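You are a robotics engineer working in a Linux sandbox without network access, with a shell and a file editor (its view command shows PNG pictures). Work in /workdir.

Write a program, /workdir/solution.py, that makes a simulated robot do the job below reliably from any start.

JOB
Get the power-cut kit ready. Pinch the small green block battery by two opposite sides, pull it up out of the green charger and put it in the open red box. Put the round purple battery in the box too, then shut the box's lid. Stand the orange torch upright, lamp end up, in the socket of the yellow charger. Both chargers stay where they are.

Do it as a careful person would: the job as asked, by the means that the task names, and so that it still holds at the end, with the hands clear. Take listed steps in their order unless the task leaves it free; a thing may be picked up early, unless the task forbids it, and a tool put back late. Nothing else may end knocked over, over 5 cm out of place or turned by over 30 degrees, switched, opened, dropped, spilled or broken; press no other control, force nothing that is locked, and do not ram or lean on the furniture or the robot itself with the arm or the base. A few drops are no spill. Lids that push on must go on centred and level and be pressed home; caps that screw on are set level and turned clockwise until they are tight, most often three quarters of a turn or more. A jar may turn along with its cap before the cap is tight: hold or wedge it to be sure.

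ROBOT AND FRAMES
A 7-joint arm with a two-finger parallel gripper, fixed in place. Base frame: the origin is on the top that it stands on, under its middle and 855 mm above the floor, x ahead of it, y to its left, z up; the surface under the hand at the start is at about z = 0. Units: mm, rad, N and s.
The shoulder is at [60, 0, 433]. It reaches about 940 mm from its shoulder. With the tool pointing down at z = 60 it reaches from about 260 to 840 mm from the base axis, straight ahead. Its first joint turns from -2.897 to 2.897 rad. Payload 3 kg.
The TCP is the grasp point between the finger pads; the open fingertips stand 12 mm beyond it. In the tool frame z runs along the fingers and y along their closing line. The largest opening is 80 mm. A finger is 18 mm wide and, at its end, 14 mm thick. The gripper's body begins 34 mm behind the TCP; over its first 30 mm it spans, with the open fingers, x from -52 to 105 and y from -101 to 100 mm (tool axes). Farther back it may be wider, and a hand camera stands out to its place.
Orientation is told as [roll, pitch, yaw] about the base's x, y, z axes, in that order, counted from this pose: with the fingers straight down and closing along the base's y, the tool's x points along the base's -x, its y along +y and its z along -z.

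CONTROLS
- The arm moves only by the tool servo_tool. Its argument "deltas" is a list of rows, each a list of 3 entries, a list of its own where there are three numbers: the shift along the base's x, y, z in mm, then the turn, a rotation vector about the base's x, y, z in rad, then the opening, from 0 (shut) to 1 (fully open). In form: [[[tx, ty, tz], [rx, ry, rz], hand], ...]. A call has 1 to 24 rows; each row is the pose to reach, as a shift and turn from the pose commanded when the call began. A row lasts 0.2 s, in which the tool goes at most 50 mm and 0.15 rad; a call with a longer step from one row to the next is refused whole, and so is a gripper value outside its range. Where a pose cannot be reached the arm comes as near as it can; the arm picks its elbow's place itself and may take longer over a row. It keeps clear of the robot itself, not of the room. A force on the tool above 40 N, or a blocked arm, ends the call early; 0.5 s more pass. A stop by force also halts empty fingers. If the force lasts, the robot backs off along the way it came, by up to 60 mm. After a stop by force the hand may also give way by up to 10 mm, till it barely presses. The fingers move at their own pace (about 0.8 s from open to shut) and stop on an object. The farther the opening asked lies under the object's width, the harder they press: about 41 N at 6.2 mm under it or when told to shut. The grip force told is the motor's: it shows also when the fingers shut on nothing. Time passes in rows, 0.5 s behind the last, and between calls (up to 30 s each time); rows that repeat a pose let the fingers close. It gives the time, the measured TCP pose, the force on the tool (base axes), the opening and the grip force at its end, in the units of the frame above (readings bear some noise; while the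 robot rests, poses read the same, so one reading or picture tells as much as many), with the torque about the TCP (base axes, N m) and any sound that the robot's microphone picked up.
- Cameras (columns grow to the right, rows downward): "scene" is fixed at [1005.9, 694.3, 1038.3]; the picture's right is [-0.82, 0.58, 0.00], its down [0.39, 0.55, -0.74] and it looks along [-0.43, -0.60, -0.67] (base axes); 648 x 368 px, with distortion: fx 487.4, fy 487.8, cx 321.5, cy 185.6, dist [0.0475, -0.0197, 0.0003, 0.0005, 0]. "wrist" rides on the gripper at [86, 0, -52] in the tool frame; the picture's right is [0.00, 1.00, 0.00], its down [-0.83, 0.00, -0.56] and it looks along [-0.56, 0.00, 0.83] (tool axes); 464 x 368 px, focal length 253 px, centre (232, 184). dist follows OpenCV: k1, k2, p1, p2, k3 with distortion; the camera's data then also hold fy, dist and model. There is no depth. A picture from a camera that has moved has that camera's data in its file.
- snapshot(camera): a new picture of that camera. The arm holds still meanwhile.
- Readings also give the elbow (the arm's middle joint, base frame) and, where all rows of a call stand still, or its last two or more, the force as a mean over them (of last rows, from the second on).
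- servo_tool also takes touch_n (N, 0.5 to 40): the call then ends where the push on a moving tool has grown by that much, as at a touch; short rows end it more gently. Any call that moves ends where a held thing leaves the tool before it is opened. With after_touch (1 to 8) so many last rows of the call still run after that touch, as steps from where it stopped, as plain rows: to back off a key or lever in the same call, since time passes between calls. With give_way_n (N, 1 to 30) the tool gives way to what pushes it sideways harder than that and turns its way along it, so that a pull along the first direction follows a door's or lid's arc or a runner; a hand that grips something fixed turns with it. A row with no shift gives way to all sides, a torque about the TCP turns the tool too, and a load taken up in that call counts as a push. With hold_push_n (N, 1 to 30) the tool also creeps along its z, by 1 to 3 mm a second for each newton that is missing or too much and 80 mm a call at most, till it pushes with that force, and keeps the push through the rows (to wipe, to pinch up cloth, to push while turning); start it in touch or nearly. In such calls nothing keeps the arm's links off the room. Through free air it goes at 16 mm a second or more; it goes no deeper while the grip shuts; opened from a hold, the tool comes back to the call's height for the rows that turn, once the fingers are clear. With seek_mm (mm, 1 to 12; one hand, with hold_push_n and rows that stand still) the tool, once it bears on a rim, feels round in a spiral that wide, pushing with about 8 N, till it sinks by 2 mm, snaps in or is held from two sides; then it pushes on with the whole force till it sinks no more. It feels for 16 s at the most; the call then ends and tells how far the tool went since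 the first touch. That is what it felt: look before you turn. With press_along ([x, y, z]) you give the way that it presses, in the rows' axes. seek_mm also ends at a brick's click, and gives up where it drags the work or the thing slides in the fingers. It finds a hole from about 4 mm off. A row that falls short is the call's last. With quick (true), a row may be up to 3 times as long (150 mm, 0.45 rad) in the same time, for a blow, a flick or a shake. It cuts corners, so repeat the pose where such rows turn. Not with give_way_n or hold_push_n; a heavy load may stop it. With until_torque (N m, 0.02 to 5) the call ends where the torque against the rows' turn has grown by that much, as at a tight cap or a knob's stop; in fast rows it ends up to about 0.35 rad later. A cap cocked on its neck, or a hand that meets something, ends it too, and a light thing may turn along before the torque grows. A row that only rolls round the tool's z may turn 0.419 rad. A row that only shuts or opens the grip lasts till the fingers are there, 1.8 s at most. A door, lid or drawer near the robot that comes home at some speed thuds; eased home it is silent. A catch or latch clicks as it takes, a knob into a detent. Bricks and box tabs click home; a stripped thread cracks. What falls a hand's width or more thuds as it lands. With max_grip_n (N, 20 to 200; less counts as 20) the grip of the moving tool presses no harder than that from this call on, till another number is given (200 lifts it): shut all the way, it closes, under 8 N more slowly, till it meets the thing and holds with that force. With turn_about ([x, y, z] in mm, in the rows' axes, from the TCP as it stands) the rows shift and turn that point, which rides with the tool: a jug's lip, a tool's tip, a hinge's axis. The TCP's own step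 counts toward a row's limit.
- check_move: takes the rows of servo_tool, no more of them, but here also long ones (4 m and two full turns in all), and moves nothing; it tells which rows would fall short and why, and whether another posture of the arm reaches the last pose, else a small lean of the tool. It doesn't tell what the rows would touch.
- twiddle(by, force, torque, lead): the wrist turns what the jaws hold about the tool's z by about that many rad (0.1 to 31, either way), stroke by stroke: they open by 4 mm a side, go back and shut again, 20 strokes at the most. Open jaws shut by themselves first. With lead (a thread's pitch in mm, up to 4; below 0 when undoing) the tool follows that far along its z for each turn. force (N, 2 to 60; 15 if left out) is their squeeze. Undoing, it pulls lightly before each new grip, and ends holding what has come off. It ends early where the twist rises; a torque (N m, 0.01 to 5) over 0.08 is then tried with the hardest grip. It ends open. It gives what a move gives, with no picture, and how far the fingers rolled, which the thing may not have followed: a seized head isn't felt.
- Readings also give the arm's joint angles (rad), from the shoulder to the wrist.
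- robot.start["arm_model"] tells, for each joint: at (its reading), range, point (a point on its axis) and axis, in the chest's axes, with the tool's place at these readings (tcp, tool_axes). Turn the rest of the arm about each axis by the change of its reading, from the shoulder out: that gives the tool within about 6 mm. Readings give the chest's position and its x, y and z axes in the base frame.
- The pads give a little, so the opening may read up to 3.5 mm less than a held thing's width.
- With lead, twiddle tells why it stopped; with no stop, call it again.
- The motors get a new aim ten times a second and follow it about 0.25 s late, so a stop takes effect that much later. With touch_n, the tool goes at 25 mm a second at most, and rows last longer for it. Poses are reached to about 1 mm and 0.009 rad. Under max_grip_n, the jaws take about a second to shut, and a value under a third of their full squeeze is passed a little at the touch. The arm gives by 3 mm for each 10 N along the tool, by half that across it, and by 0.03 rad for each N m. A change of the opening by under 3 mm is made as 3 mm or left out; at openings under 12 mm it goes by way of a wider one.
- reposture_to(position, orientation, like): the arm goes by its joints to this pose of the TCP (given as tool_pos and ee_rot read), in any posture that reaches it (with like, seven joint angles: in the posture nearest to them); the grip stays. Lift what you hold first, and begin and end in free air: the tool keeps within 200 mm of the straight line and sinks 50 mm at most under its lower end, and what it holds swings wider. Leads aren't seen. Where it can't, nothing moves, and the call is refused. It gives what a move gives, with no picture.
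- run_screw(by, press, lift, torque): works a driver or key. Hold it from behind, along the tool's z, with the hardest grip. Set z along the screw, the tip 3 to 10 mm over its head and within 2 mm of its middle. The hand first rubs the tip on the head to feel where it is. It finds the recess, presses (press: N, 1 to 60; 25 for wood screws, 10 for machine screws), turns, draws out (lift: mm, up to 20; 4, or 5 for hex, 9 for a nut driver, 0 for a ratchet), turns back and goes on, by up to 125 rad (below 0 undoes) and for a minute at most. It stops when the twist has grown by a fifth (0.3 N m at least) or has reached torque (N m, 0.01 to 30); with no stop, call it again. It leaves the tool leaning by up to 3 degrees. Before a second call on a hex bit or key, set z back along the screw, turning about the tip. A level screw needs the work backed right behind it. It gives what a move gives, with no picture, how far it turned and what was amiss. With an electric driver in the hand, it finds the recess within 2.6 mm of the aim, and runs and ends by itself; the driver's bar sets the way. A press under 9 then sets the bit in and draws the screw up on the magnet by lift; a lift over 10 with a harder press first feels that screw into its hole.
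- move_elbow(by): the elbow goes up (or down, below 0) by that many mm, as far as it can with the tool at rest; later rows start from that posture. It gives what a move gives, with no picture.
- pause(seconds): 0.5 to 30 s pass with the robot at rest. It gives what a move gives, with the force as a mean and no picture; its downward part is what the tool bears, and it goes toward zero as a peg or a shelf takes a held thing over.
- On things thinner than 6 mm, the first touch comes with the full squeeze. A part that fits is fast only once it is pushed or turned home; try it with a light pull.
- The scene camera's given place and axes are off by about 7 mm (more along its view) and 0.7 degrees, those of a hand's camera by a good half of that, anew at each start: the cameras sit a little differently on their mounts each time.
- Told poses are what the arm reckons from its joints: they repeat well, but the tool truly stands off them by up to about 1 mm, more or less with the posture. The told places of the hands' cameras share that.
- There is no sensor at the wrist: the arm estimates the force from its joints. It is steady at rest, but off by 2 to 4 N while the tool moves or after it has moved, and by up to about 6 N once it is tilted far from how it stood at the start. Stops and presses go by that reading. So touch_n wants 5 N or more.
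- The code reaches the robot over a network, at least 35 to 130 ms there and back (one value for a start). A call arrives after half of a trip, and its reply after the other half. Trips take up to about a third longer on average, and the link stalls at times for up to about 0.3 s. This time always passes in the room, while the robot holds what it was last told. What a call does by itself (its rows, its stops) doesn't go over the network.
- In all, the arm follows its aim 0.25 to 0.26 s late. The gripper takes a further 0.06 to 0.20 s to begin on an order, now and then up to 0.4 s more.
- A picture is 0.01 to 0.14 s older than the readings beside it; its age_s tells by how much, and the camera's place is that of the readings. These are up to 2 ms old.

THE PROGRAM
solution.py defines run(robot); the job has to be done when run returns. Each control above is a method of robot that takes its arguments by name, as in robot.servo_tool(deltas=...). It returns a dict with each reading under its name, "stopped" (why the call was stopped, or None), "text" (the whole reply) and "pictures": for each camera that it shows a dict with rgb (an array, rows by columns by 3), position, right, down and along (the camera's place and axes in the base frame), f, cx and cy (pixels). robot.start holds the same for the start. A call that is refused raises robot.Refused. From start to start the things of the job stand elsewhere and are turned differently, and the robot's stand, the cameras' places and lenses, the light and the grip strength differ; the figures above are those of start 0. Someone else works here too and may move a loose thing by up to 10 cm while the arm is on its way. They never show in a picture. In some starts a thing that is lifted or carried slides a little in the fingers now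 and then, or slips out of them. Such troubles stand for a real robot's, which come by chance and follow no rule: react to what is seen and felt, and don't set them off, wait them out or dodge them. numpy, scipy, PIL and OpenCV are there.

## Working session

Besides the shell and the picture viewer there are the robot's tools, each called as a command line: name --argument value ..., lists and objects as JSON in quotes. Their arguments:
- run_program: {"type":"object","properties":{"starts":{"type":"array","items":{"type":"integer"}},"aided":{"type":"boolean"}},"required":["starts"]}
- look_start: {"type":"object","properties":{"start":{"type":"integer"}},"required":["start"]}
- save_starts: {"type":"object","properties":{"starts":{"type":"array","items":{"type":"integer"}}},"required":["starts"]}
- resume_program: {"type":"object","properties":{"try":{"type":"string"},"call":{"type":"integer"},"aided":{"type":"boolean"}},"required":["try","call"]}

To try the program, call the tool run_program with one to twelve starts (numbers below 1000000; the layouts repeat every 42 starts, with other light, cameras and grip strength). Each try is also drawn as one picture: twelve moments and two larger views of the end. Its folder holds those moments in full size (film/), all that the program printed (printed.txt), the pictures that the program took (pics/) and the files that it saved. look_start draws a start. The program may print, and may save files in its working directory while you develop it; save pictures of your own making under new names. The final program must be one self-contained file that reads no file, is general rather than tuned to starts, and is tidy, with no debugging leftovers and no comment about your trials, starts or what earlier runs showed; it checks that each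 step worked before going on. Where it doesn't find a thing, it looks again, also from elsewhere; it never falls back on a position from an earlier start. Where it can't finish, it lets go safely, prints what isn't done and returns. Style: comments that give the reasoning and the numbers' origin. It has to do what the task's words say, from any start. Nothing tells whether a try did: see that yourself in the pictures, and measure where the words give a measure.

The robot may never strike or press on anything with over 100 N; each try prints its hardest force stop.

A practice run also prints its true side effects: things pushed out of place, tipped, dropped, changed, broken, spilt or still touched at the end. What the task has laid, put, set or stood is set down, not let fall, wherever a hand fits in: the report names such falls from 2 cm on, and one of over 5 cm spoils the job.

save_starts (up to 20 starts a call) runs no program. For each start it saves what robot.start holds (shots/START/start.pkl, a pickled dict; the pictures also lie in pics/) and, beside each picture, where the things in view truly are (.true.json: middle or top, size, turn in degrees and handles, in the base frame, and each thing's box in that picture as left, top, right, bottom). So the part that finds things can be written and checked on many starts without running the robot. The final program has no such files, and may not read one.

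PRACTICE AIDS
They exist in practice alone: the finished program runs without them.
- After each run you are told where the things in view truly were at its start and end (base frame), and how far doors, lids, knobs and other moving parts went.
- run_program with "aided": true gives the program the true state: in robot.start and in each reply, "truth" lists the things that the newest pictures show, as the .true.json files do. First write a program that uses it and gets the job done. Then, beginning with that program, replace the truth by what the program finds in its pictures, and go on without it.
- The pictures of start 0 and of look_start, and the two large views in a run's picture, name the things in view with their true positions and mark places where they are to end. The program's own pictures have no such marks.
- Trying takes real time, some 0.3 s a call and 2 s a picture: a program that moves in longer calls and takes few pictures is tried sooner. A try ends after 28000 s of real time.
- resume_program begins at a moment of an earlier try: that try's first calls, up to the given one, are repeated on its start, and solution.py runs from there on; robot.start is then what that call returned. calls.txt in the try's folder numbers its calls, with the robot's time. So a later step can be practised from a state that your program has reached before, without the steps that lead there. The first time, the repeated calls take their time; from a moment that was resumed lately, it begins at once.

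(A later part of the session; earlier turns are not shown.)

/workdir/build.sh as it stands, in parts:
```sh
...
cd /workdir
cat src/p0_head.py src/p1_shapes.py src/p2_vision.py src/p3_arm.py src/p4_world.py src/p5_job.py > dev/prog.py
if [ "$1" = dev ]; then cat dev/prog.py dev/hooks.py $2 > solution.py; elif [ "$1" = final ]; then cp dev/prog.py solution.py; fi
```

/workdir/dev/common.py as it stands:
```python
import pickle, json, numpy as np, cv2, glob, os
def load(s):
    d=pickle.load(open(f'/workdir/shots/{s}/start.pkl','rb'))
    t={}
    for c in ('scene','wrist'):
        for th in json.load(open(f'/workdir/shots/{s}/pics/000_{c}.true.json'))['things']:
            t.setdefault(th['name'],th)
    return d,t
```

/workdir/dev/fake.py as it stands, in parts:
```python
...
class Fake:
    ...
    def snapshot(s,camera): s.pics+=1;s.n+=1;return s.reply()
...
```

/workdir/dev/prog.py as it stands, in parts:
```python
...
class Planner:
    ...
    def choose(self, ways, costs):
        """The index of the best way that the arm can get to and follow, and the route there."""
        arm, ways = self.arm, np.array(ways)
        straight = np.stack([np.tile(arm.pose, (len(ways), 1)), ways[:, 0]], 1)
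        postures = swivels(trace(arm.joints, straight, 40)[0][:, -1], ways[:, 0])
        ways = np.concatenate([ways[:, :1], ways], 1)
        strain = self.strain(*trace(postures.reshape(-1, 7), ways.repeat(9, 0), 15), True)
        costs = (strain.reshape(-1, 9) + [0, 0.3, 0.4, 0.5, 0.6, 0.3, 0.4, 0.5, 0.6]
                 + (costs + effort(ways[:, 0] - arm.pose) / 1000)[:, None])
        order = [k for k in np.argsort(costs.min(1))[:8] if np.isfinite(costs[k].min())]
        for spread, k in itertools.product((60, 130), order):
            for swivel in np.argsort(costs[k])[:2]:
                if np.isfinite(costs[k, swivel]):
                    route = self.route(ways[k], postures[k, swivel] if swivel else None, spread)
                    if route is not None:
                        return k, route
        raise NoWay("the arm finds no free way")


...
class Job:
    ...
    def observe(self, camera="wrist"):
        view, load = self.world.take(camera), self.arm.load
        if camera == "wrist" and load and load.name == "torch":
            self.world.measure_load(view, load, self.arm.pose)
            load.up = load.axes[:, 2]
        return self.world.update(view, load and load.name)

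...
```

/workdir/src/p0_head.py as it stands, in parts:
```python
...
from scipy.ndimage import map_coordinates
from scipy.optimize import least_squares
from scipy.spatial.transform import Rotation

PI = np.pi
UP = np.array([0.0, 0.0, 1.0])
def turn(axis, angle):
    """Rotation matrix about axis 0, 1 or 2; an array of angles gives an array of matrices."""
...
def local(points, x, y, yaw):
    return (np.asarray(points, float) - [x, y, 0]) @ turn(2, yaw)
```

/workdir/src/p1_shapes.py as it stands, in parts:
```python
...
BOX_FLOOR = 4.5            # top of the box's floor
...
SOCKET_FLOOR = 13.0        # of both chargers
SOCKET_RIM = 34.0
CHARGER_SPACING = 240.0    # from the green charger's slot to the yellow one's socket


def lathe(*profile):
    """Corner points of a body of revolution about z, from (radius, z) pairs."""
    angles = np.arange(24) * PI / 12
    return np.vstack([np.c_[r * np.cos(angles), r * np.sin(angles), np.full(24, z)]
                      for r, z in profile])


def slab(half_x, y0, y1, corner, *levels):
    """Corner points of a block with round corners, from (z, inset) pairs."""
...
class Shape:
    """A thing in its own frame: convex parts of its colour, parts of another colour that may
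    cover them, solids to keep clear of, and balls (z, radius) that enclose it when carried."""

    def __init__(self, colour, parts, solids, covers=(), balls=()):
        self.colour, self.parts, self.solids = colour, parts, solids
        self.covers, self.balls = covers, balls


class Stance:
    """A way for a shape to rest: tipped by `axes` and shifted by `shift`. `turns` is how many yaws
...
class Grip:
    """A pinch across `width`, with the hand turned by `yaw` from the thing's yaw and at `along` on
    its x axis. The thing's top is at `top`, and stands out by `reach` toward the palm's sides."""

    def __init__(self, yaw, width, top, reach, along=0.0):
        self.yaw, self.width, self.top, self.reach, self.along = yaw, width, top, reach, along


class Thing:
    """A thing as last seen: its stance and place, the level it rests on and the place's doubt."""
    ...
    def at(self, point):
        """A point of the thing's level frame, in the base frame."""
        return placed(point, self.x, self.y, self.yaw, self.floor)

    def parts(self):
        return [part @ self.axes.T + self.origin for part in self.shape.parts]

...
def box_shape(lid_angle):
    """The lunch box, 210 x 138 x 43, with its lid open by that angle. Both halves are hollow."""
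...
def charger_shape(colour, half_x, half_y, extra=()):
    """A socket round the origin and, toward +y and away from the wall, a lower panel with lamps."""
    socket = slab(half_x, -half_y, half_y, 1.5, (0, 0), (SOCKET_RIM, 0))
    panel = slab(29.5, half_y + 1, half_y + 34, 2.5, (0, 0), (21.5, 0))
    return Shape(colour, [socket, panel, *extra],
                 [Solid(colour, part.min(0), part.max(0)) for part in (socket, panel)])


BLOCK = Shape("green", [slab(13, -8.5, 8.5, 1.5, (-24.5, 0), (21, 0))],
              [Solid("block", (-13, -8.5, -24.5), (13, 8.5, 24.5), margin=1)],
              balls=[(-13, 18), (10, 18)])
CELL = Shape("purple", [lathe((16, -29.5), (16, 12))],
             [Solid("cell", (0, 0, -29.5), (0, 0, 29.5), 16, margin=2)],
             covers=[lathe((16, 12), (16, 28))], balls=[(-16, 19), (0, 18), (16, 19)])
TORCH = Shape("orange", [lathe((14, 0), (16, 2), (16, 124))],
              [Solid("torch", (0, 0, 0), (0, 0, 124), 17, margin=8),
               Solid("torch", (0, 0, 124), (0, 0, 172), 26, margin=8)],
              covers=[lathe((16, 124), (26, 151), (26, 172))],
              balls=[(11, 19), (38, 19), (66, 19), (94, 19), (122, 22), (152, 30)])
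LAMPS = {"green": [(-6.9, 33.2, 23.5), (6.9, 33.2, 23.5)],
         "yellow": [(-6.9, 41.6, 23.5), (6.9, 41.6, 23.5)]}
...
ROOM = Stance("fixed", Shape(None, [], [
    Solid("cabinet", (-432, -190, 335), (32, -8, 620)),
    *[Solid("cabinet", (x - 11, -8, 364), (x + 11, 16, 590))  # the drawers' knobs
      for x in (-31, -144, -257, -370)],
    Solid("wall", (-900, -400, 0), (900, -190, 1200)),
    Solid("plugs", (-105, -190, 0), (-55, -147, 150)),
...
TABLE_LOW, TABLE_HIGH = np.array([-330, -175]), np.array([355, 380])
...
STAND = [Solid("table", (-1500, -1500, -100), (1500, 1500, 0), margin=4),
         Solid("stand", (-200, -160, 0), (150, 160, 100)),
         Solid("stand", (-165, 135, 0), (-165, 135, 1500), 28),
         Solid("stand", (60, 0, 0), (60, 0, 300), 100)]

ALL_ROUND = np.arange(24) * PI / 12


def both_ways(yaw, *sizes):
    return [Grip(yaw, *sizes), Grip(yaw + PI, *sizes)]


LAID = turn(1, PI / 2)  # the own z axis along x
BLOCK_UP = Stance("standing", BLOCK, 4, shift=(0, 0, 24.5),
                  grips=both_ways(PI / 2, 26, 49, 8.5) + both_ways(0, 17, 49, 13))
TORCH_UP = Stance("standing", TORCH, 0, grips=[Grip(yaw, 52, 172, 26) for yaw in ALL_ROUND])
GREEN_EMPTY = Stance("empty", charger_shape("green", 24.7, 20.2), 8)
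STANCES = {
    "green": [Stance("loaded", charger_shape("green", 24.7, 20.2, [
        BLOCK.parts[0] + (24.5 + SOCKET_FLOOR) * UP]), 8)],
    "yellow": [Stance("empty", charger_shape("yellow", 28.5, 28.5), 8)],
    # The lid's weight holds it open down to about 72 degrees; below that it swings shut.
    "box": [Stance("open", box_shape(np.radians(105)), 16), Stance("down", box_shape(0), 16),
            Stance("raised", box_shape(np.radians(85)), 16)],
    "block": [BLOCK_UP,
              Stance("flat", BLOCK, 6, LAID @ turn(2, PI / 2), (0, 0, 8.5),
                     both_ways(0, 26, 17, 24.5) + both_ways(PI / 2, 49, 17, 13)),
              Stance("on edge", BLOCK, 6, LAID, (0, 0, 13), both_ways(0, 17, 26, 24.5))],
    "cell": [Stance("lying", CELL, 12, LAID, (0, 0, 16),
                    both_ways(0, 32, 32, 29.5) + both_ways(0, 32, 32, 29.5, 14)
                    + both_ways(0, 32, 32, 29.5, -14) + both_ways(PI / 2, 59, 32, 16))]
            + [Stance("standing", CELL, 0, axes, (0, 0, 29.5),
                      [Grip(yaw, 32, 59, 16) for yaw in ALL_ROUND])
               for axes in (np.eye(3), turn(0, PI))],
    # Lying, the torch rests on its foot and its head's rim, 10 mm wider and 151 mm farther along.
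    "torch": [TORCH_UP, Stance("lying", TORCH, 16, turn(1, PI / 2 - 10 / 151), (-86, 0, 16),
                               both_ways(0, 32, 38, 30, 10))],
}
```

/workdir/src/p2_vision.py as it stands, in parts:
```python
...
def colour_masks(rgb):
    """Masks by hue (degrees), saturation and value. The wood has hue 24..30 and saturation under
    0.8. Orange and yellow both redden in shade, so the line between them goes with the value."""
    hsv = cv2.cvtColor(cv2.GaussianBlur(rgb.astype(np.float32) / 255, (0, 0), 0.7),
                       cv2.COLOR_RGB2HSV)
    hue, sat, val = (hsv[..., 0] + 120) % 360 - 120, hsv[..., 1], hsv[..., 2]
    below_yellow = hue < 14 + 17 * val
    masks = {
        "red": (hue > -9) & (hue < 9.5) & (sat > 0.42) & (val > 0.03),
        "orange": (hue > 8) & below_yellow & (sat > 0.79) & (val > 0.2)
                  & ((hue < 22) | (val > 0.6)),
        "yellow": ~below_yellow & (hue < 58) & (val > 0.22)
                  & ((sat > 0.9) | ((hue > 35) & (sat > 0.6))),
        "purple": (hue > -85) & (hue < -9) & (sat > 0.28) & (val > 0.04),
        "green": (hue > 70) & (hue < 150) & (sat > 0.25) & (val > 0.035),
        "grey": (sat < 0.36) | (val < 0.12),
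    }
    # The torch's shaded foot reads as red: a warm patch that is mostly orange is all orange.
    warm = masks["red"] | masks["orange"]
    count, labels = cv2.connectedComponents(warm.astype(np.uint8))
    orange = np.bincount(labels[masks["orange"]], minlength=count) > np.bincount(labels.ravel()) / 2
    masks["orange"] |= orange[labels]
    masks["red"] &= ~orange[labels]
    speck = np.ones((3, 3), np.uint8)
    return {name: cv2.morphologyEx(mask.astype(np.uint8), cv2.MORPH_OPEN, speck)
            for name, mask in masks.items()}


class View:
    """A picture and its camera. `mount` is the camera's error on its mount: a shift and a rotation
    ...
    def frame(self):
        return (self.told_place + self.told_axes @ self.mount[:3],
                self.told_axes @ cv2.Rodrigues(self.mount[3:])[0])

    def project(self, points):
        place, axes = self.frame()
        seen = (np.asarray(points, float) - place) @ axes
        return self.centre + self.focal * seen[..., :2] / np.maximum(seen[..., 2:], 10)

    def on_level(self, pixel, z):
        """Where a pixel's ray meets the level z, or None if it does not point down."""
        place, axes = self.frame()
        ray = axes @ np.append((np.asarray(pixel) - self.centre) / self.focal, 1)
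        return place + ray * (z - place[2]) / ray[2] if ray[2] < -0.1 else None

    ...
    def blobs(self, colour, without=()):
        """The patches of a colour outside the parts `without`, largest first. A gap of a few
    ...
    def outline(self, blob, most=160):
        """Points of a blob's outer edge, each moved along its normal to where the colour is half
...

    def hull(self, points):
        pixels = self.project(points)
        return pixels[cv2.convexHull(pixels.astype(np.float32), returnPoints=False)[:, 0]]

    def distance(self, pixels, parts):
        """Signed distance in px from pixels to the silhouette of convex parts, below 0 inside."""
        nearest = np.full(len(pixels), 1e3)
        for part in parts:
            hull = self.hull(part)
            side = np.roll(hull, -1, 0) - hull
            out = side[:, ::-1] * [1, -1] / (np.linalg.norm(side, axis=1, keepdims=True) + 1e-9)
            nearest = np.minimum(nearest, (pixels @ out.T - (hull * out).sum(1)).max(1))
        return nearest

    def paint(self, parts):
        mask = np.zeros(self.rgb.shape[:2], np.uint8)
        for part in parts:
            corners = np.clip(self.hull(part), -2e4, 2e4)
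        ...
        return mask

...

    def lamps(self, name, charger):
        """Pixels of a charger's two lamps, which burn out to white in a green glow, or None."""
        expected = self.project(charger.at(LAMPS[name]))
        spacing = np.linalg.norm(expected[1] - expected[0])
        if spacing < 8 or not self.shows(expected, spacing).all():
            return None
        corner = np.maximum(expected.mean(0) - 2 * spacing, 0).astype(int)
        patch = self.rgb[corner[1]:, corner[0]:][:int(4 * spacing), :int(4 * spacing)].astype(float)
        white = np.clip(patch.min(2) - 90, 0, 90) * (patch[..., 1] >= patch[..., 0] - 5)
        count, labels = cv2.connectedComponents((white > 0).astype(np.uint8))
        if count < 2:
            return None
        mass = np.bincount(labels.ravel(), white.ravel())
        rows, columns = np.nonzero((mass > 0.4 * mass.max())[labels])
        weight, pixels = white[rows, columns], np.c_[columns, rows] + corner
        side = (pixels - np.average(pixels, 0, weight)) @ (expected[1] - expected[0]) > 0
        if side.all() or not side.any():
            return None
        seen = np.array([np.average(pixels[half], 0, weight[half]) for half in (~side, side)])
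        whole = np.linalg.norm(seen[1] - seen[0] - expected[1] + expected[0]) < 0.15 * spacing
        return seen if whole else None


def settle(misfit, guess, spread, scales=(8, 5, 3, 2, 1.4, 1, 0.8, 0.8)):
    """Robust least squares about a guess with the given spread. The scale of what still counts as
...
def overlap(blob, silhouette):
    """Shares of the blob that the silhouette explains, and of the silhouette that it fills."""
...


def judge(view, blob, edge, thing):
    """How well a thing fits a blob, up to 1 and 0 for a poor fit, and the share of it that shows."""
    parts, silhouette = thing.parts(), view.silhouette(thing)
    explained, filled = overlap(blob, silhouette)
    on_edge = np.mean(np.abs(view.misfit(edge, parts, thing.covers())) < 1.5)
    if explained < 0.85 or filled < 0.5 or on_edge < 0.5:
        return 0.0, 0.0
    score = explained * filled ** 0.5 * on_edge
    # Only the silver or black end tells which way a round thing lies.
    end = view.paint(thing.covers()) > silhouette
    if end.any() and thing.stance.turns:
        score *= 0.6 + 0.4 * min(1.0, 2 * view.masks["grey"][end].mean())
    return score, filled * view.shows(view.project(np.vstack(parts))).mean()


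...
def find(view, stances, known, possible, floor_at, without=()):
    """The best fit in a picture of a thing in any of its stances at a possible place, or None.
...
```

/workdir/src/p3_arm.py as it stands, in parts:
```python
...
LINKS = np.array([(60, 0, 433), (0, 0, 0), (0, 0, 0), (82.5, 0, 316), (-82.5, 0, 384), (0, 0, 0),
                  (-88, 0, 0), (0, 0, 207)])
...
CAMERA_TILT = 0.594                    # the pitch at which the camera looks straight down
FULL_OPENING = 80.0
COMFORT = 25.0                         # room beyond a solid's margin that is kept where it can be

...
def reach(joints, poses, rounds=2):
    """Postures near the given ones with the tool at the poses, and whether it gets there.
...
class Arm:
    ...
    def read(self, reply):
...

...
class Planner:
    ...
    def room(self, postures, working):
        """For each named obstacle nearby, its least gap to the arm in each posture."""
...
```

View /tmp/sheet.png

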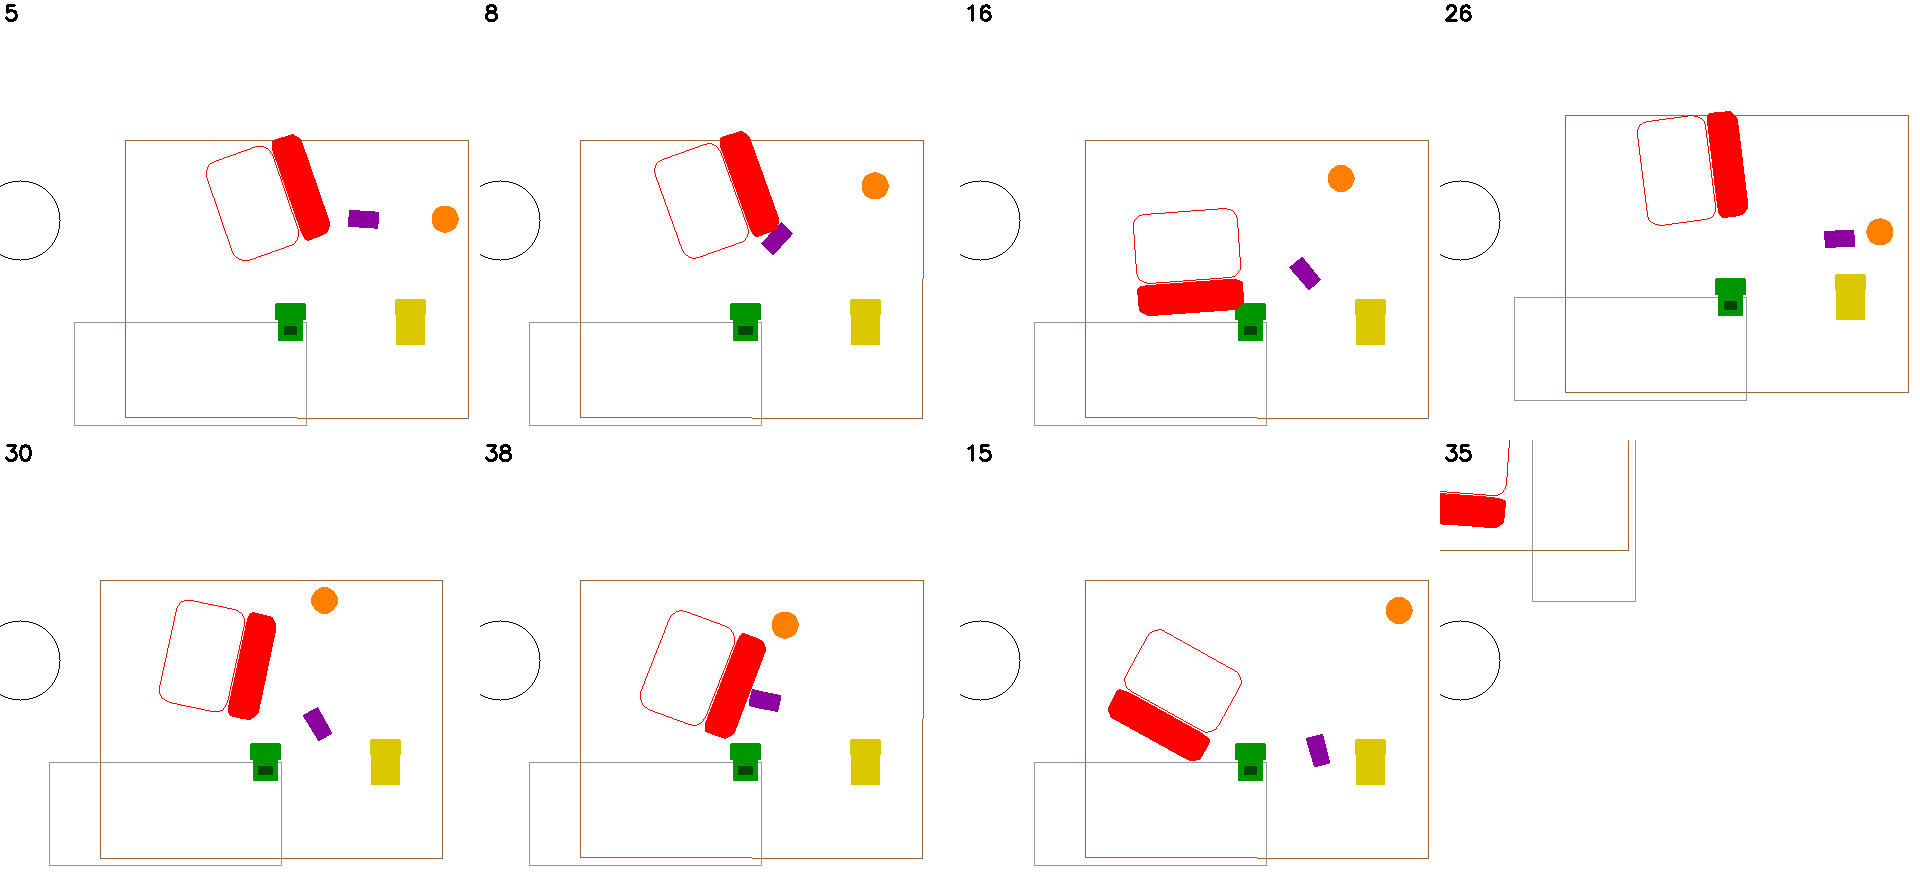

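```bash
cd /workdir/dev; sleep 20; cat f1.txt f2.txt | cut -c1-130 | sed 's/the arm finds no free way/NOWAY/'
```

```text
0 BAD 24s 15c 4p sw2 dev3 cpu2 [('unreached', 12)]  the block battery in the box: NOWAY | , the round battery 
1 OK  139s 80c 20p sw3 dev9 cpu10   
2 OK  140s 81c 20p sw3 dev9 cpu9   
3 OK  131s 76c 20p sw2 dev7 cpu8   
4 OK  159s 86c 20p sw4 dev6 cpu9 [('unreached', 59)]  
5 BAD 53s 27c 8p sw0 dev0 cpu35   the round battery in the box: NOWAY | : the round battery in the box, the li
6 OK  143s 83c 20p sw1 dev7 cpu9   
7 OK  140s 82c 20p sw5 dev10 cpu9   
8 BAD 40s 24c 8p sw1 dev7 cpu5   the round battery in the box: NOWAY | : the round battery in the box, the lid
9 OK  135s 78c 20p sw2 dev10 cpu9   
10 OK  151s 82c 20p sw1 dev4 cpu9   
11 OK  134s 75c 20p sw1 dev7 cpu9   
12 OK  163s 87c 20p sw3 dev10 cpu19   
13 OK  147s 84c 20p sw2 dev1 cpu10   
14 OK  157s 82c 20p sw2 dev7 cpu18   
15 BAD 100s 71c 20p sw3 dev17 cpu10   the lid shut: NOWAY | Not done: the lid shut, the torch in its charger
16 BAD 16s 9c 4p sw0 dev0 cpu2   the block battery in the box: NOWAY | , the round battery in the box, the lid
17 OK  143s 76c 20p sw1 dev7 cpu10 [('unreached', 54)]  
18 OK  150s 81c 20p sw4 dev15 cpu19   
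19 OK  144s 78c 20p sw1 dev7 cpu10   
20 OK  163s 87c 20p sw3 dev15 cpu11   
21 OK  145s 79c 20p sw1 dev7 cpu9   
22 OK  165s 86c 20p sw4 dev3 cpu13 [('unreached', 47), ('unreached', 50)]  
23 OK  133s 75c 20p sw2 dev8 cpu8 [('unreached', 51)]  
24 OK  142s 82c 20p sw3 dev10 cpu9   
25 OK  133s 75c 20p sw1 dev7 cpu9   
26 BAD 42s 27c 8p sw2 dev7 cpu4   the round battery in the box: NOWAY | : the round battery in the box, the li
27 OK  128s 76c 20p sw3 dev16 cpu9   
28 OK  138s 78c 20p sw1 dev1 cpu10   
29 BAD 18s 11c 4p sw0 dev0 cpu2   the block battery in the box: NOWAY | , the round battery in the box, the li
30 BAD 30s 26c 13p sw3 dev15 cpu125   the block battery in the box: NOWAY | , the round battery in the box, th
31 OK  151s 85c 20p sw4 dev8 cpu24   
32 OK  164s 89c 20p sw2 dev9 cpu10 [('unreached', 67)]  
33 BAD 15s 10c 4p sw0 dev0 cpu2   the block battery in the box: NOWAY | , the round battery in the box, the li
34 OK  128s 74c 20p sw1 dev7 cpu10   
35 BAD 104s 71c 20p sw3 dev6 cpu11   the lid shut: NOWAY | Not done: the lid shut, the torch in its charger
36 OK  147s 80c 20p sw3 dev14 cpu13   
37 BAD 14s 8c 4p sw0 dev0 cpu2   the block battery in the box: NOWAY | , the round battery in the box, the lid
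38 BAD 69s 47c 17p sw4 dev14 cpu159   the round battery in the box: NOWAY | : the round battery in the box, th
39 BAD 18s 8c 4p sw0 dev0 cpu2   the block battery in the box: NOWAY | , the round battery in the box, the lid
40 OK  150s 80c 20p sw1 dev7 cpu10   
41 OK  140s 78c 20p sw2 dev10 cpu12   
```

```bash
cd /workdir/dev; export OMP_NUM_THREADS=1; (DIAG=4 python fake.py 5 8 16 26 > f1.txt 2>&1 & DIAG=4 python fake.py 15 35 30 38 > f2.txt 2>&1; wait); cat f1.txt f2.txt | cut -c1-170
```

```text
from [491.2  50.3 186.    0.    0.6  -1.6] q [ 0.   0.2 -0.   2.5  1.   0.7  0.6] target cell load None
   [747.    2.   39.1   0.   -0.3  -1.6] sw7 okTrue lee0.16@2 gap -22 ('lid', [4, 0, 0, 0, 55])
   [747.    2.   39.1   0.   -0.3  -1.6] sw8 okTrue lee0.03@2 gap -22 ('lid', [4, 0, 0, 0, 55])
   [747.    2.   39.1   0.   -0.3  -1.6] sw6 okTrue lee0.26@2 gap -23 ('lid', [4, 0, 39, 0, 56])
   [747.    2.   40.    0.    0.7  -1.6] sw8 okTrue lee0.20@2 gap -25 ('lid', [7, 0, -83, -54, 20])
^ 5
from [427.4  59.  190.9   0.    0.2   0.5] q [ 0.6  0.1 -0.4  2.7 -0.1  0.6 -0.3] target cell load None
   [614.  -36.   39.7   0.   -0.4   2.4] sw8 okTrue lee0.53@7 gap -17 ('lid', [7, -41, -9, -53, 14])
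   [614.  -36.   39.7   0.   -0.4   2.4] sw7 okTrue lee0.63@7 gap -17 ('lid', [7, -41, -9, -53, 14])
   [614.  -36.   39.7   0.   -0.4   2.4] sw6 okTrue lee0.67@2 gap -17 ('lid', [7, -41, -9, -53, 14])
   [614.  -36.   39.7   0.   -0.4   2.4] sw5 okTrue lee0.66@2 gap -17 ('lid', [7, -41, -9, -53, 14])
^ 8
from [ 702.5 -159.7  228.8    0.     0.6    1.3] q [ 0.2  0.7 -0.3  1.7 -0.5  1.  -1.1] target block load None
   [ 600.  -220.    81.7    0.     0.8    0. ] sw1 okTrue lee-0.15@4 gap -15 ('lid', [7, 0, 34, -24, 14])
   [ 600.  -220.    81.7    0.     0.8    0. ] sw0 okTrue lee-0.15@4 gap -15 ('lid', [7, 0, 34, -24, 14])
   [ 600.  -220.    81.7    0.     0.8    0. ] sw5 okTrue lee-0.15@4 gap -15 ('lid', [7, 0, 34, -24, 14])
   [ 600.  -220.    82.     0.     0.7    0. ] sw8 okTrue lee0.07@2 gap -16 ('lid', [7, 0, 34, -24, 14])
^ 16
from [495.1  21.  190.9   0.    0.2   2.1] q [ 0.6  0.2 -0.6  2.6 -0.5  0.2 -1.5] target cell load None
   [819.  -36.   39.1   0.    0.3  -1.5] sw8 okTrue lee-0.15@2 gap -27 ('torch', [7, 0, 73, -80, 28])
   [819.  -36.   39.1   0.    0.3  -1.5] sw7 okTrue lee-0.10@4 gap -27 ('torch', [7, 0, 73, -80, 28])
   [819.  -36.   39.1   0.    0.3  -1.5] sw6 okTrue lee-0.09@4 gap -27 ('torch', [7, 0, 73, -80, 28])
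   [819.  -36.   39.1   0.    0.3  -1.5] sw5 okTrue lee-0.08@4 gap -27 ('torch', [7, 0, 73, -80, 28])
^ 26
from [455.1 -60.3 312.8   0.    0.6   1. ] q [ 1.7  1.  -1.6  2.5  0.5  1.1 -1.5] target lid load None
   [477.2 -19.  118.4   0.    0.   -2.1] sw0 okTrue lee0.26@4 gap -10 ('cabinet', [5, -88, 0, 0, 50])
   [477.2 -19.  118.4   0.    0.   -2.1] sw5 okTrue lee0.26@4 gap -10 ('cabinet', [5, -88, 0, 0, 50])
   [477.2 -19.  118.4   0.    0.   -2.1] sw6 okTrue lee0.26@4 gap -10 ('cabinet', [5, -88, 0, 0, 50])
   [477.2 -19.  118.4   0.    0.   -2.1] sw2 okTrue lee0.25@4 gap -10 ('cabinet', [5, -88, 0, 0, 50])
^ 15
from [ 24.5 376.8 312.8   0.    0.6   2.1] q [ 2.   0.  -0.2  2.4 -0.2  1.3 -0.2] target lid load None
   [-24.  429.4 117.8   0.    0.3   3.1] sw5 okTrue lee-0.03@4 gap -7 ('stand', [4, 0, 78, 0, 57])
   [-31.6 429.9 110.7   0.    1.2   3.1] sw4 okTrue lee0.52@4 gap -10 ('stand', [4, 0, 78, 0, 57])
   [-24.  429.4 117.8   0.    0.3   3.1] sw0 okTrue lee-0.03@4 gap -12 ('stand', [4, 0, 78, 0, 57])
   [-31.6 429.9 110.7   0.    1.2   3.1] sw3 okTrue lee0.51@4 gap -16 ('stand', [4, 0, 85, -40, 47])
^ 35
from [ 550.  -220.    81.8    0.     0.5    0. ] q [ 0.5  1.2 -0.9  1.8  0.8  1.2 -0.8] target None load block
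   [400.9 -20.   45.4   0.    0.2  -0.2] sw7 okTrue lee0.34@2 gap 28 ('box', [7, -2, 0, 4, 18])
   [407.8  12.2  45.4   0.    0.2  -0.2] sw7 okTrue lee0.35@2 gap 28 ('box', [7, -2, 0, 4, 18])
   [414.7  44.5  45.4   0.    0.2  -0.2] sw7 okTrue lee0.35@2 gap 28 ('box', [7, -2, 0, 4, 18])
   [400.9 -20.   45.4   0.    0.2  -0.2] sw6 okTrue lee0.37@4 gap 28 ('box', [7, -2, 0, 4, 18])
^ 30
from [588.  -80.   39.7   0.   -0.4   2.9] q [ 0.3  1.  -0.4  1.8  0.5  1.  -3.4] target None load cell
   [411.4 -41.4  28.6   0.   -0.2   0.2] sw8 okTrue lee0.29@4 gap 12 ('box', [7, 92, 0, -60, 23])
   [423.2 -10.6  28.6   0.   -0.2   0.2] sw8 okTrue lee0.33@4 gap 12 ('box', [7, 92, 0, -60, 23])
   [423.2 -10.6  28.6   0.   -0.2   0.2] sw3 okTrue lee0.12@5 gap 12 ('box', [7, 92, 0, -60, 23])
   [411.4 -41.4  28.6   0.   -0.2   0.2] sw7 okTrue lee0.32@4 gap 12 ('box', [7, 92, 0, -60, 23])
^ 38
```

```bash
cd /workdir; cp -r src src_v1
python - <<'E'
import re
def sub(path, old, new, count=1):
    s=open(path).read(); assert old in s,(path,old[:60]); open(path,'w').write(s.replace(old,new,count))
sub('src/p0_head.py','from scipy.optimize import least_squares\n','')
p='src/p1_shapes.py'
sub(p,'''    """A thing in its own frame: convex parts of its colour, parts of another colour that may
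    cover them, solids to keep clear of, and balls (z, radius) that enclose it when carried."""

    def __init__(self, colour, parts, solids, covers=(), balls=()):
        self.colour, self.parts, self.solids = colour, parts, solids
        self.covers, self.balls = covers, balls
''','''    """A thing in its own frame: convex parts of its colour, solids to keep clear of, parts of the
    colour `trim` that may cover the former, and balls (z, radius) that enclose it when carried."""

    def __init__(self, colour, parts, solids, trim=None, covers=(), balls=()):
        self.colour, self.parts, self.solids = colour, parts, solids
        self.trim, self.covers, self.balls = trim, covers, balls
''')
sub(p,'''    """A pinch across `width`, with the hand turned by `yaw` from the thing's yaw and at `along` on
    its x axis. The thing's top is at `top`, and stands out by `reach` toward the palm's sides."""

    def __init__(self, yaw, width, top, reach, along=0.0):
        self.yaw, self.width, self.top, self.reach, self.along = yaw, width, top, reach, along
''','''    """A pinch across `width`. The hand may be turned by any of `yaws` from the thing's yaw, lean by
    any of `pitches` (best first), and take it at any of `alongs` on its x axis. The thing's top is
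    at `top`, and stands out by `reach` toward the side that the hand leans to."""

    def __init__(self, width, top, reach, yaws, pitches=(0.3, 0.5, 0, -0.3, 0.7, -0.45, 0.85),
                 alongs=(0,), cost=0.0):
        self.width, self.top, self.reach, self.cost = width, top, reach, cost
        self.yaws, self.pitches, self.alongs = yaws, pitches, alongs
        # 9 mm to spare at each side; the torch is easily tipped and gets all there is.
        self.opening = min(width + (18 if width < 50 else 28), FULL_OPENING)
''')
sub(p,'''CHARGER_SPACING = 240.0    # from the green charger's slot to the yellow one's socket
''','''CHARGER_SPACING = 240.0    # from the green charger's slot to the yellow one's socket
FULL_OPENING = 80.0
LOST = 100.0               # the doubt of a thing that has been moved or has fallen
''')
sub('src/p3_arm.py','FULL_OPENING = 80.0\n','')
sub(p,'covers=[lathe((16, 12), (16, 28))], balls=[(-16, 19), (0, 18), (16, 19)])','"silver", [lathe((16, 12), (16, 28))], [(-16, 19), (0, 18), (16, 19)])')
sub(p,'''              covers=[lathe((16, 124), (26, 151), (26, 172))],
              balls=[''','''              "black", [lathe((16, 124), (26, 151), (26, 172))],
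              [''')
s=open(p).read()
s=s[:s.index('ALL_ROUND = ')]+'''ALL_ROUND = np.arange(24) * PI / 12
ALONG, ACROSS = (0, PI), (PI / 2, -PI / 2)  # the hand's x axis against the thing's
LAID = turn(1, PI / 2)                      # the own z axis along x
BLOCK_UP = Stance("standing", BLOCK, 4, shift=(0, 0, 24.5),
                  grips=[Grip(26, 49, 8.5, ACROSS), Grip(17, 49, 13, ALONG, cost=0.3)])
# With a pitch of about -0.4 the hand's camera looks along the held torch and sees its foot.
TORCH_UP = Stance("standing", TORCH, 0, grips=[
    Grip(52, 172, 26, ALL_ROUND, (-0.4, -0.55, -0.2, -0.7, -0.85, 0.1, 0.4, 0.7))])
# Lying, the torch rests on its foot and its head's rim, 10 mm wider and 151 mm farther along. Taken
# by the head it can be turned upright; taken by the body it can only be laid down within reach.
TORCH_DOWN = Stance("lying", TORCH, 16, turn(1, PI / 2 - 10 / 151), (-86, 0, 16), [
    Grip(52, 52, 86, [0], (0.85, 0.65, 0.45, 0.25), [72]),
    Grip(32, 36, 25, [PI], (0, 0.3), [-20], cost=20)])
GREEN_EMPTY = Stance("empty", charger_shape("green", 24.7, 20.2), 8)
GREEN_LOADED = Stance("loaded", charger_shape("green", 24.7, 20.2, [
    BLOCK.parts[0] + (24.5 + SOCKET_FLOOR) * UP]), 8)
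BOX_DOWN = Stance("down", box_shape(0), 16)
STANCES = {
    "green": [GREEN_LOADED],
    "yellow": [Stance("empty", charger_shape("yellow", 28.5, 28.5), 8)],
    # The lid's weight holds it open down to about 72 degrees; below that it swings shut.
    "box": [Stance("open", box_shape(np.radians(105)), 16), BOX_DOWN,
            Stance("raised", box_shape(np.radians(85)), 16)],
    "block": [BLOCK_UP,
              Stance("flat", BLOCK, 6, LAID @ turn(2, PI / 2), (0, 0, 8.5),
                     [Grip(26, 17, 24.5, ALONG), Grip(49, 17, 13, ACROSS, cost=1)]),
              Stance("on edge", BLOCK, 6, LAID, (0, 0, 13),
                     [Grip(17, 26, 24.5, ALONG), Grip(49, 26, 8.5, ACROSS, cost=1)])],
    "cell": [Stance("lying", CELL, 12, LAID, (0, 0, 16),
                    [Grip(32, 32, 29.5, ALONG, alongs=(0, -14, 14)),
                     Grip(59, 32, 16, ACROSS, cost=3)]),
             *[Stance("standing", CELL, 0, axes, (0, 0, 29.5), [Grip(32, 59, 16, ALL_ROUND[::2])])
               for axes in (np.eye(3), turn(0, PI))]],
    "torch": [TORCH_UP, TORCH_DOWN],
}
'''
open(p,'w').write(s)

p='src/p2_vision.py'
sub(p,'''        "grey": (sat < 0.36) | (val < 0.12),
''','''        "silver": (sat < 0.36) & (val > 0.12),
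        "black": (sat < 0.36) | (val < 0.12),
        "wood": (hue > 19) & (hue < 36) & (sat > 0.45) & (sat < 0.79) & (val > 0.12),
''')
sub(p,'view.masks["grey"][end]','view.masks[thing.shape.trim][end]')
sub(p,'''    def hull(self, points):
        pixels = self.project(points)
''','''    def hull(self, points):
        """The outline of a convex part, cut off at 10 mm before the camera."""
        place, axes = self.frame()
        depth = (points - place) @ axes[:, 2] - 10
        if depth.max() <= 0:
            return np.array([(-9e3, 0), (-8e3, 0), (-8e3, 1e3)])
        if depth.min() < 0:
            front, back = depth > 0, depth <= 0
            share = (depth[front, None] / (depth[front, None] - depth[back]))[..., None]
            cuts = (1 - share) * points[front, None] + share * points[back]
            points = np.vstack([points[front], *cuts])
        pixels = self.project(points)
''')
sub(p,'''    def lamps(self, name, charger):''','''    def belies(self, thing):
        """Whether the picture shows that a thing is not at its place: the table shows there or,
        seen from close by, its colour goes on beyond its outline."""
        silhouette, colour = self.silhouette(thing), thing.shape.colour
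        far = max(np.linalg.norm(thing.place + 20 * UP - self.told_place), 60)
        slack = (thing.doubt + self.doubt) * self.focal[0] / far + 1
        core = cv2.distanceTransform(silhouette, cv2.DIST_L2, 3) > slack
        # A highlight on the thing may have the wood's colour.
        own = cv2.dilate(self.masks[colour], np.ones((7, 7), np.uint8))
        wrong = np.count_nonzero(self.masks["wood"][core] > own[core])
        if far < 300 and colour != "green":
            beyond = cv2.distanceTransform(1 - silhouette, cv2.DIST_L2, 3) > 2 * slack
            wrong += sum(np.count_nonzero(blob[beyond]) for blob in self.blobs(colour)
                         if blob[core].any())
        return wrong > 0.06 * np.count_nonzero(core) + 12

    def lamps(self, name, charger):''')
E
cat > src/p4_world.py <<'E'


# ------------------------------------------------------------------------------------- world

CHARGERS = ("green", "yellow")


class World:
    """What is known of the things, the room and the cameras, from all pictures so far."""

    def __init__(self, robot):
        self.robot, self.things, self.room = robot, {}, None
        self.watched = ["box", "yellow", "green", "torch", "cell"]
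        self.mounts = {"wrist": np.zeros(6), "scene": np.zeros(6)}
        # Until they are calibrated: a few times the mounts' stated errors, as they tell at the table.
        self.doubts = {"wrist": 10.0, "scene": 28.0}
        self.sightings = []  # (view, charger's name, outline, lamps) in the hand's camera
        self.landmarks = {}  # a thing's pixel in the scene camera, and its place by the hand's
        self.surveyed = False

    def solids(self, **instead):
        """All obstacles. Things that are named are put elsewhere or, with None, left out."""
        things = [*{**self.things, **instead}.values(), self.room]
        return STAND + [solid for thing in things if thing for solid in thing.solids()]

    def in_box(self, place):
        box = self.things.get("box")
        return bool(box) and (np.abs(local([*place[:2], 0], box.x, box.y, box.yaw)[:2])
                              < [105, 69]).all()

    def on_table(self, points, slack):
        places = local(points, self.room.x, self.room.y, self.room.yaw)[..., :2]
        return (places > TABLE_LOW - slack).all() and (places < TABLE_HIGH + slack).all()

    def floor_at(self, name, place):
        """The level that a thing at this place rests on."""
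        socket = self.things.get({"torch": "yellow", "block": "green"}.get(name))
        if socket and np.linalg.norm(socket.place[:2] - place) < 20:
            return SOCKET_FLOOR
        return BOX_FLOOR if name != "box" and self.in_box(place) else 0.0

    def possible(self, name, thing):
        """Things lie within reach and on the table, and chargers face the room, where the box is."""
        if not 230 < np.hypot(thing.x - LINKS[0, 0], thing.y) < 1020:
            return False
        if name in CHARGERS and "box" in self.things:
            _, before, _ = local(self.things["box"].place, thing.x, thing.y, thing.yaw)
            if before < 0:
                return False
        return not self.surveyed or self.on_table(thing.place, 40)

    def set_slot(self, loaded):
        """Green on green, the block is seen as a part of its charger as long as it is in it."""
        green = self.things["green"]
        place = green.x, green.y, green.yaw
        self.things["green"] = Thing(GREEN_LOADED if loaded else GREEN_EMPTY, *place,
                                     doubt=green.doubt)
        self.watched = [name for name in self.watched if name not in ("green", "block")]
        self.watched.append("green" if loaded else "block")
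        if loaded:
            self.things["block"] = Thing(BLOCK_UP, *place, SOCKET_FLOOR, min(green.doubt, 5))

    def take(self, camera, reply=None):
        reply = reply or self.robot.snapshot(camera=camera)
        return View(reply["pictures"][camera], self.mounts[camera], self.doubts[camera])

    def search(self, view, name, known):
        without = self.things["green"].parts() if name == "block" else ()
        thing = find(view, STANCES[name], known, lambda thing: self.possible(name, thing),
                     lambda place: self.floor_at(name, place), without)
        return thing or (self.peek(view, name, known) if name in ("block", "cell") else None)

    def peek(self, view, name, known):
        """In the box's shade a battery may be black but for its top. Then it is enough that its
        colour shows to the hand's camera through the box's opening."""
        box, stance = self.things.get("box"), STANCES[name][0]
        if not box or box.stance is BOX_DOWN or box.doubt > 12 or view.mount is self.mounts["scene"]:
            return None
        patch = view.masks[stance.shape.colour] & view.paint([box.at(slab(97, -61, 61, 20, (43, 0)))])
        spot = view.on_level(np.argwhere(patch).mean(0)[::-1], 35) if patch.sum() > 25 else None
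        if spot is None:
            return None
        if known and known.doubt < LOST and np.linalg.norm((spot - known.place)[:2]) < 25:
            return known
        return Thing(stance, *spot[:2], box.yaw, BOX_FLOOR, 12)

    def update(self, view, held=None):
        """Takes in what a picture shows, and returns those things as it shows them."""
        seen = {}
        for name in self.watched:
            if name == held:
                continue
            known = self.things.get(name)
            thing = self.search(view, name, known)
            if thing is None:
                if known and self.surveyed and view.belies(known):
                    self.things[name] = known.lost()
                continue
            seen[name] = thing
            moved = known and (thing.stance is not known.stance or np.linalg.norm(
                thing.place - known.place) > thing.doubt + known.doubt)
            if moved:
                self.sightings = [old for old in self.sightings if old[1] != name]
            if not known or moved or thing.doubt < known.doubt + 1:
                self.things[name] = thing
        if view.mount is self.mounts["scene"]:
            self.calibrate_scene(view, seen)
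        elif not self.surveyed:
            self.calibrate_wrist(view, seen)
        if not self.surveyed:
            self.place_room()
        elif "green" in self.watched:
            self.set_slot(True)
        return seen

    def place_room(self):
        """The room goes with the chargers; the line between the two gives the better yaw."""
        green, yellow = (self.things.get(name) for name in CHARGERS)
        if green and yellow and abs(np.linalg.norm(yellow.place - green.place)
                                    - CHARGER_SPACING) < 20 + green.doubt + yellow.doubt:
            yaw = np.arctan2(yellow.y - green.y, yellow.x - green.x)
            self.room = Thing(ROOM, green.x, green.y, yaw, doubt=min(green.doubt, 35))
        elif green or yellow:
            best = min(filter(None, (green, yellow)), key=lambda charger: charger.doubt)
            corner = best.at([0 if best is green else -CHARGER_SPACING, 0, 0])
            self.room = Thing(ROOM, *corner[:2], best.yaw, doubt=min(best.doubt, 35) + 20)

    def calibrate_wrist(self, view, seen):
        """Fits the hand's camera's mount and the chargers' places to all clear sightings of them.
        Seen from several sides, only the true mount makes the sightings agree."""
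        count = len(self.sightings)
        for name in CHARGERS:
            if name in seen and seen[name].doubt < view.doubt + 3:
                silhouette = view.silhouette(seen[name])
                blob = max(view.blobs(name), key=lambda blob: overlap(blob, silhouette)[1])
                self.sightings.append((view, name, view.outline(blob, 50),
                                       view.lamps(name, seen[name])))
        if len(self.sightings) == count:
            return
        names = sorted({name for _, name, _, _ in self.sightings})

        def chargers(values):
            return {name: Thing(self.things[name].stance, *place)
                    for name, place in zip(names, values[6:].reshape(-1, 3))}

        def misfit(values):
            self.mounts["wrist"][:], things, off = values[:6], chargers(values), []
            for view, name, edge, lamps in self.sightings:
                off.append(0.5 * view.distance(edge, things[name].parts()))
                if lamps is not None:
                    off.append(2 * (view.project(things[name].at(LAMPS[name])) - lamps).ravel())
            return np.concatenate(off)

        places = [(self.things[name].x, self.things[name].y, self.things[name].yaw) for name in names]
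        values = settle(misfit, np.append(np.zeros(6), places),
                        [3, 3, 4] + [0.006] * 3 + [20, 20, 0.3] * len(names), (12, 6, 3, 1.5, 1, 0.6))
        self.mounts["wrist"][:] = values[:6]
        # The more the camera's bearings differ, the less of the mount's error is left.
        bearings = np.array([view.told_axes[:, 0] for view, _, _, _ in self.sightings])
        self.doubts["wrist"] = float(np.clip(10 - 12 * np.linalg.norm(bearings.std(0)), 1.5, 10))
        for name, thing in chargers(values).items():
            thing.doubt = self.doubts["wrist"] + 0.5
            self.things[name] = thing

    def calibrate_scene(self, view, seen):
        """Fits the scene camera's mount to the places that the hand's camera has found."""
        fresh = {name: (view.project(thing.at(20 * UP)), self.things[name].at(20 * UP))
                 for name, thing in seen.items() if name not in self.landmarks
                 and thing.doubt < view.doubt + 6 and self.things[name].doubt < 6}
        if not fresh:
            return
        self.landmarks.update(fresh)
        pixels, points = map(np.array, zip(*self.landmarks.values()))

        def misfit(values):
            view.mount[:] = values
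            return (view.project(points) - pixels).ravel()

        view.mount[:] = settle(misfit, np.zeros(6), [7, 7, 12] + [0.012] * 3)
        self.doubts["scene"] = max(8.0, 22.0 - 5 * len(points))
E
python - <<'E'
def sub(path, old, new, count=1):
    s=open(path).read(); assert old in s,(path,old[:60]); open(path,'w').write(s.replace(old,new,count))
sub('/workdir/src/p1_shapes.py','''    def parts(self):
        return [part @''','''    def lost(self):
        return Thing(self.stance, self.x, self.y, self.yaw, self.floor, LOST)

    def parts(self):
        return [part @''')
E
```

```text
(no output)
```

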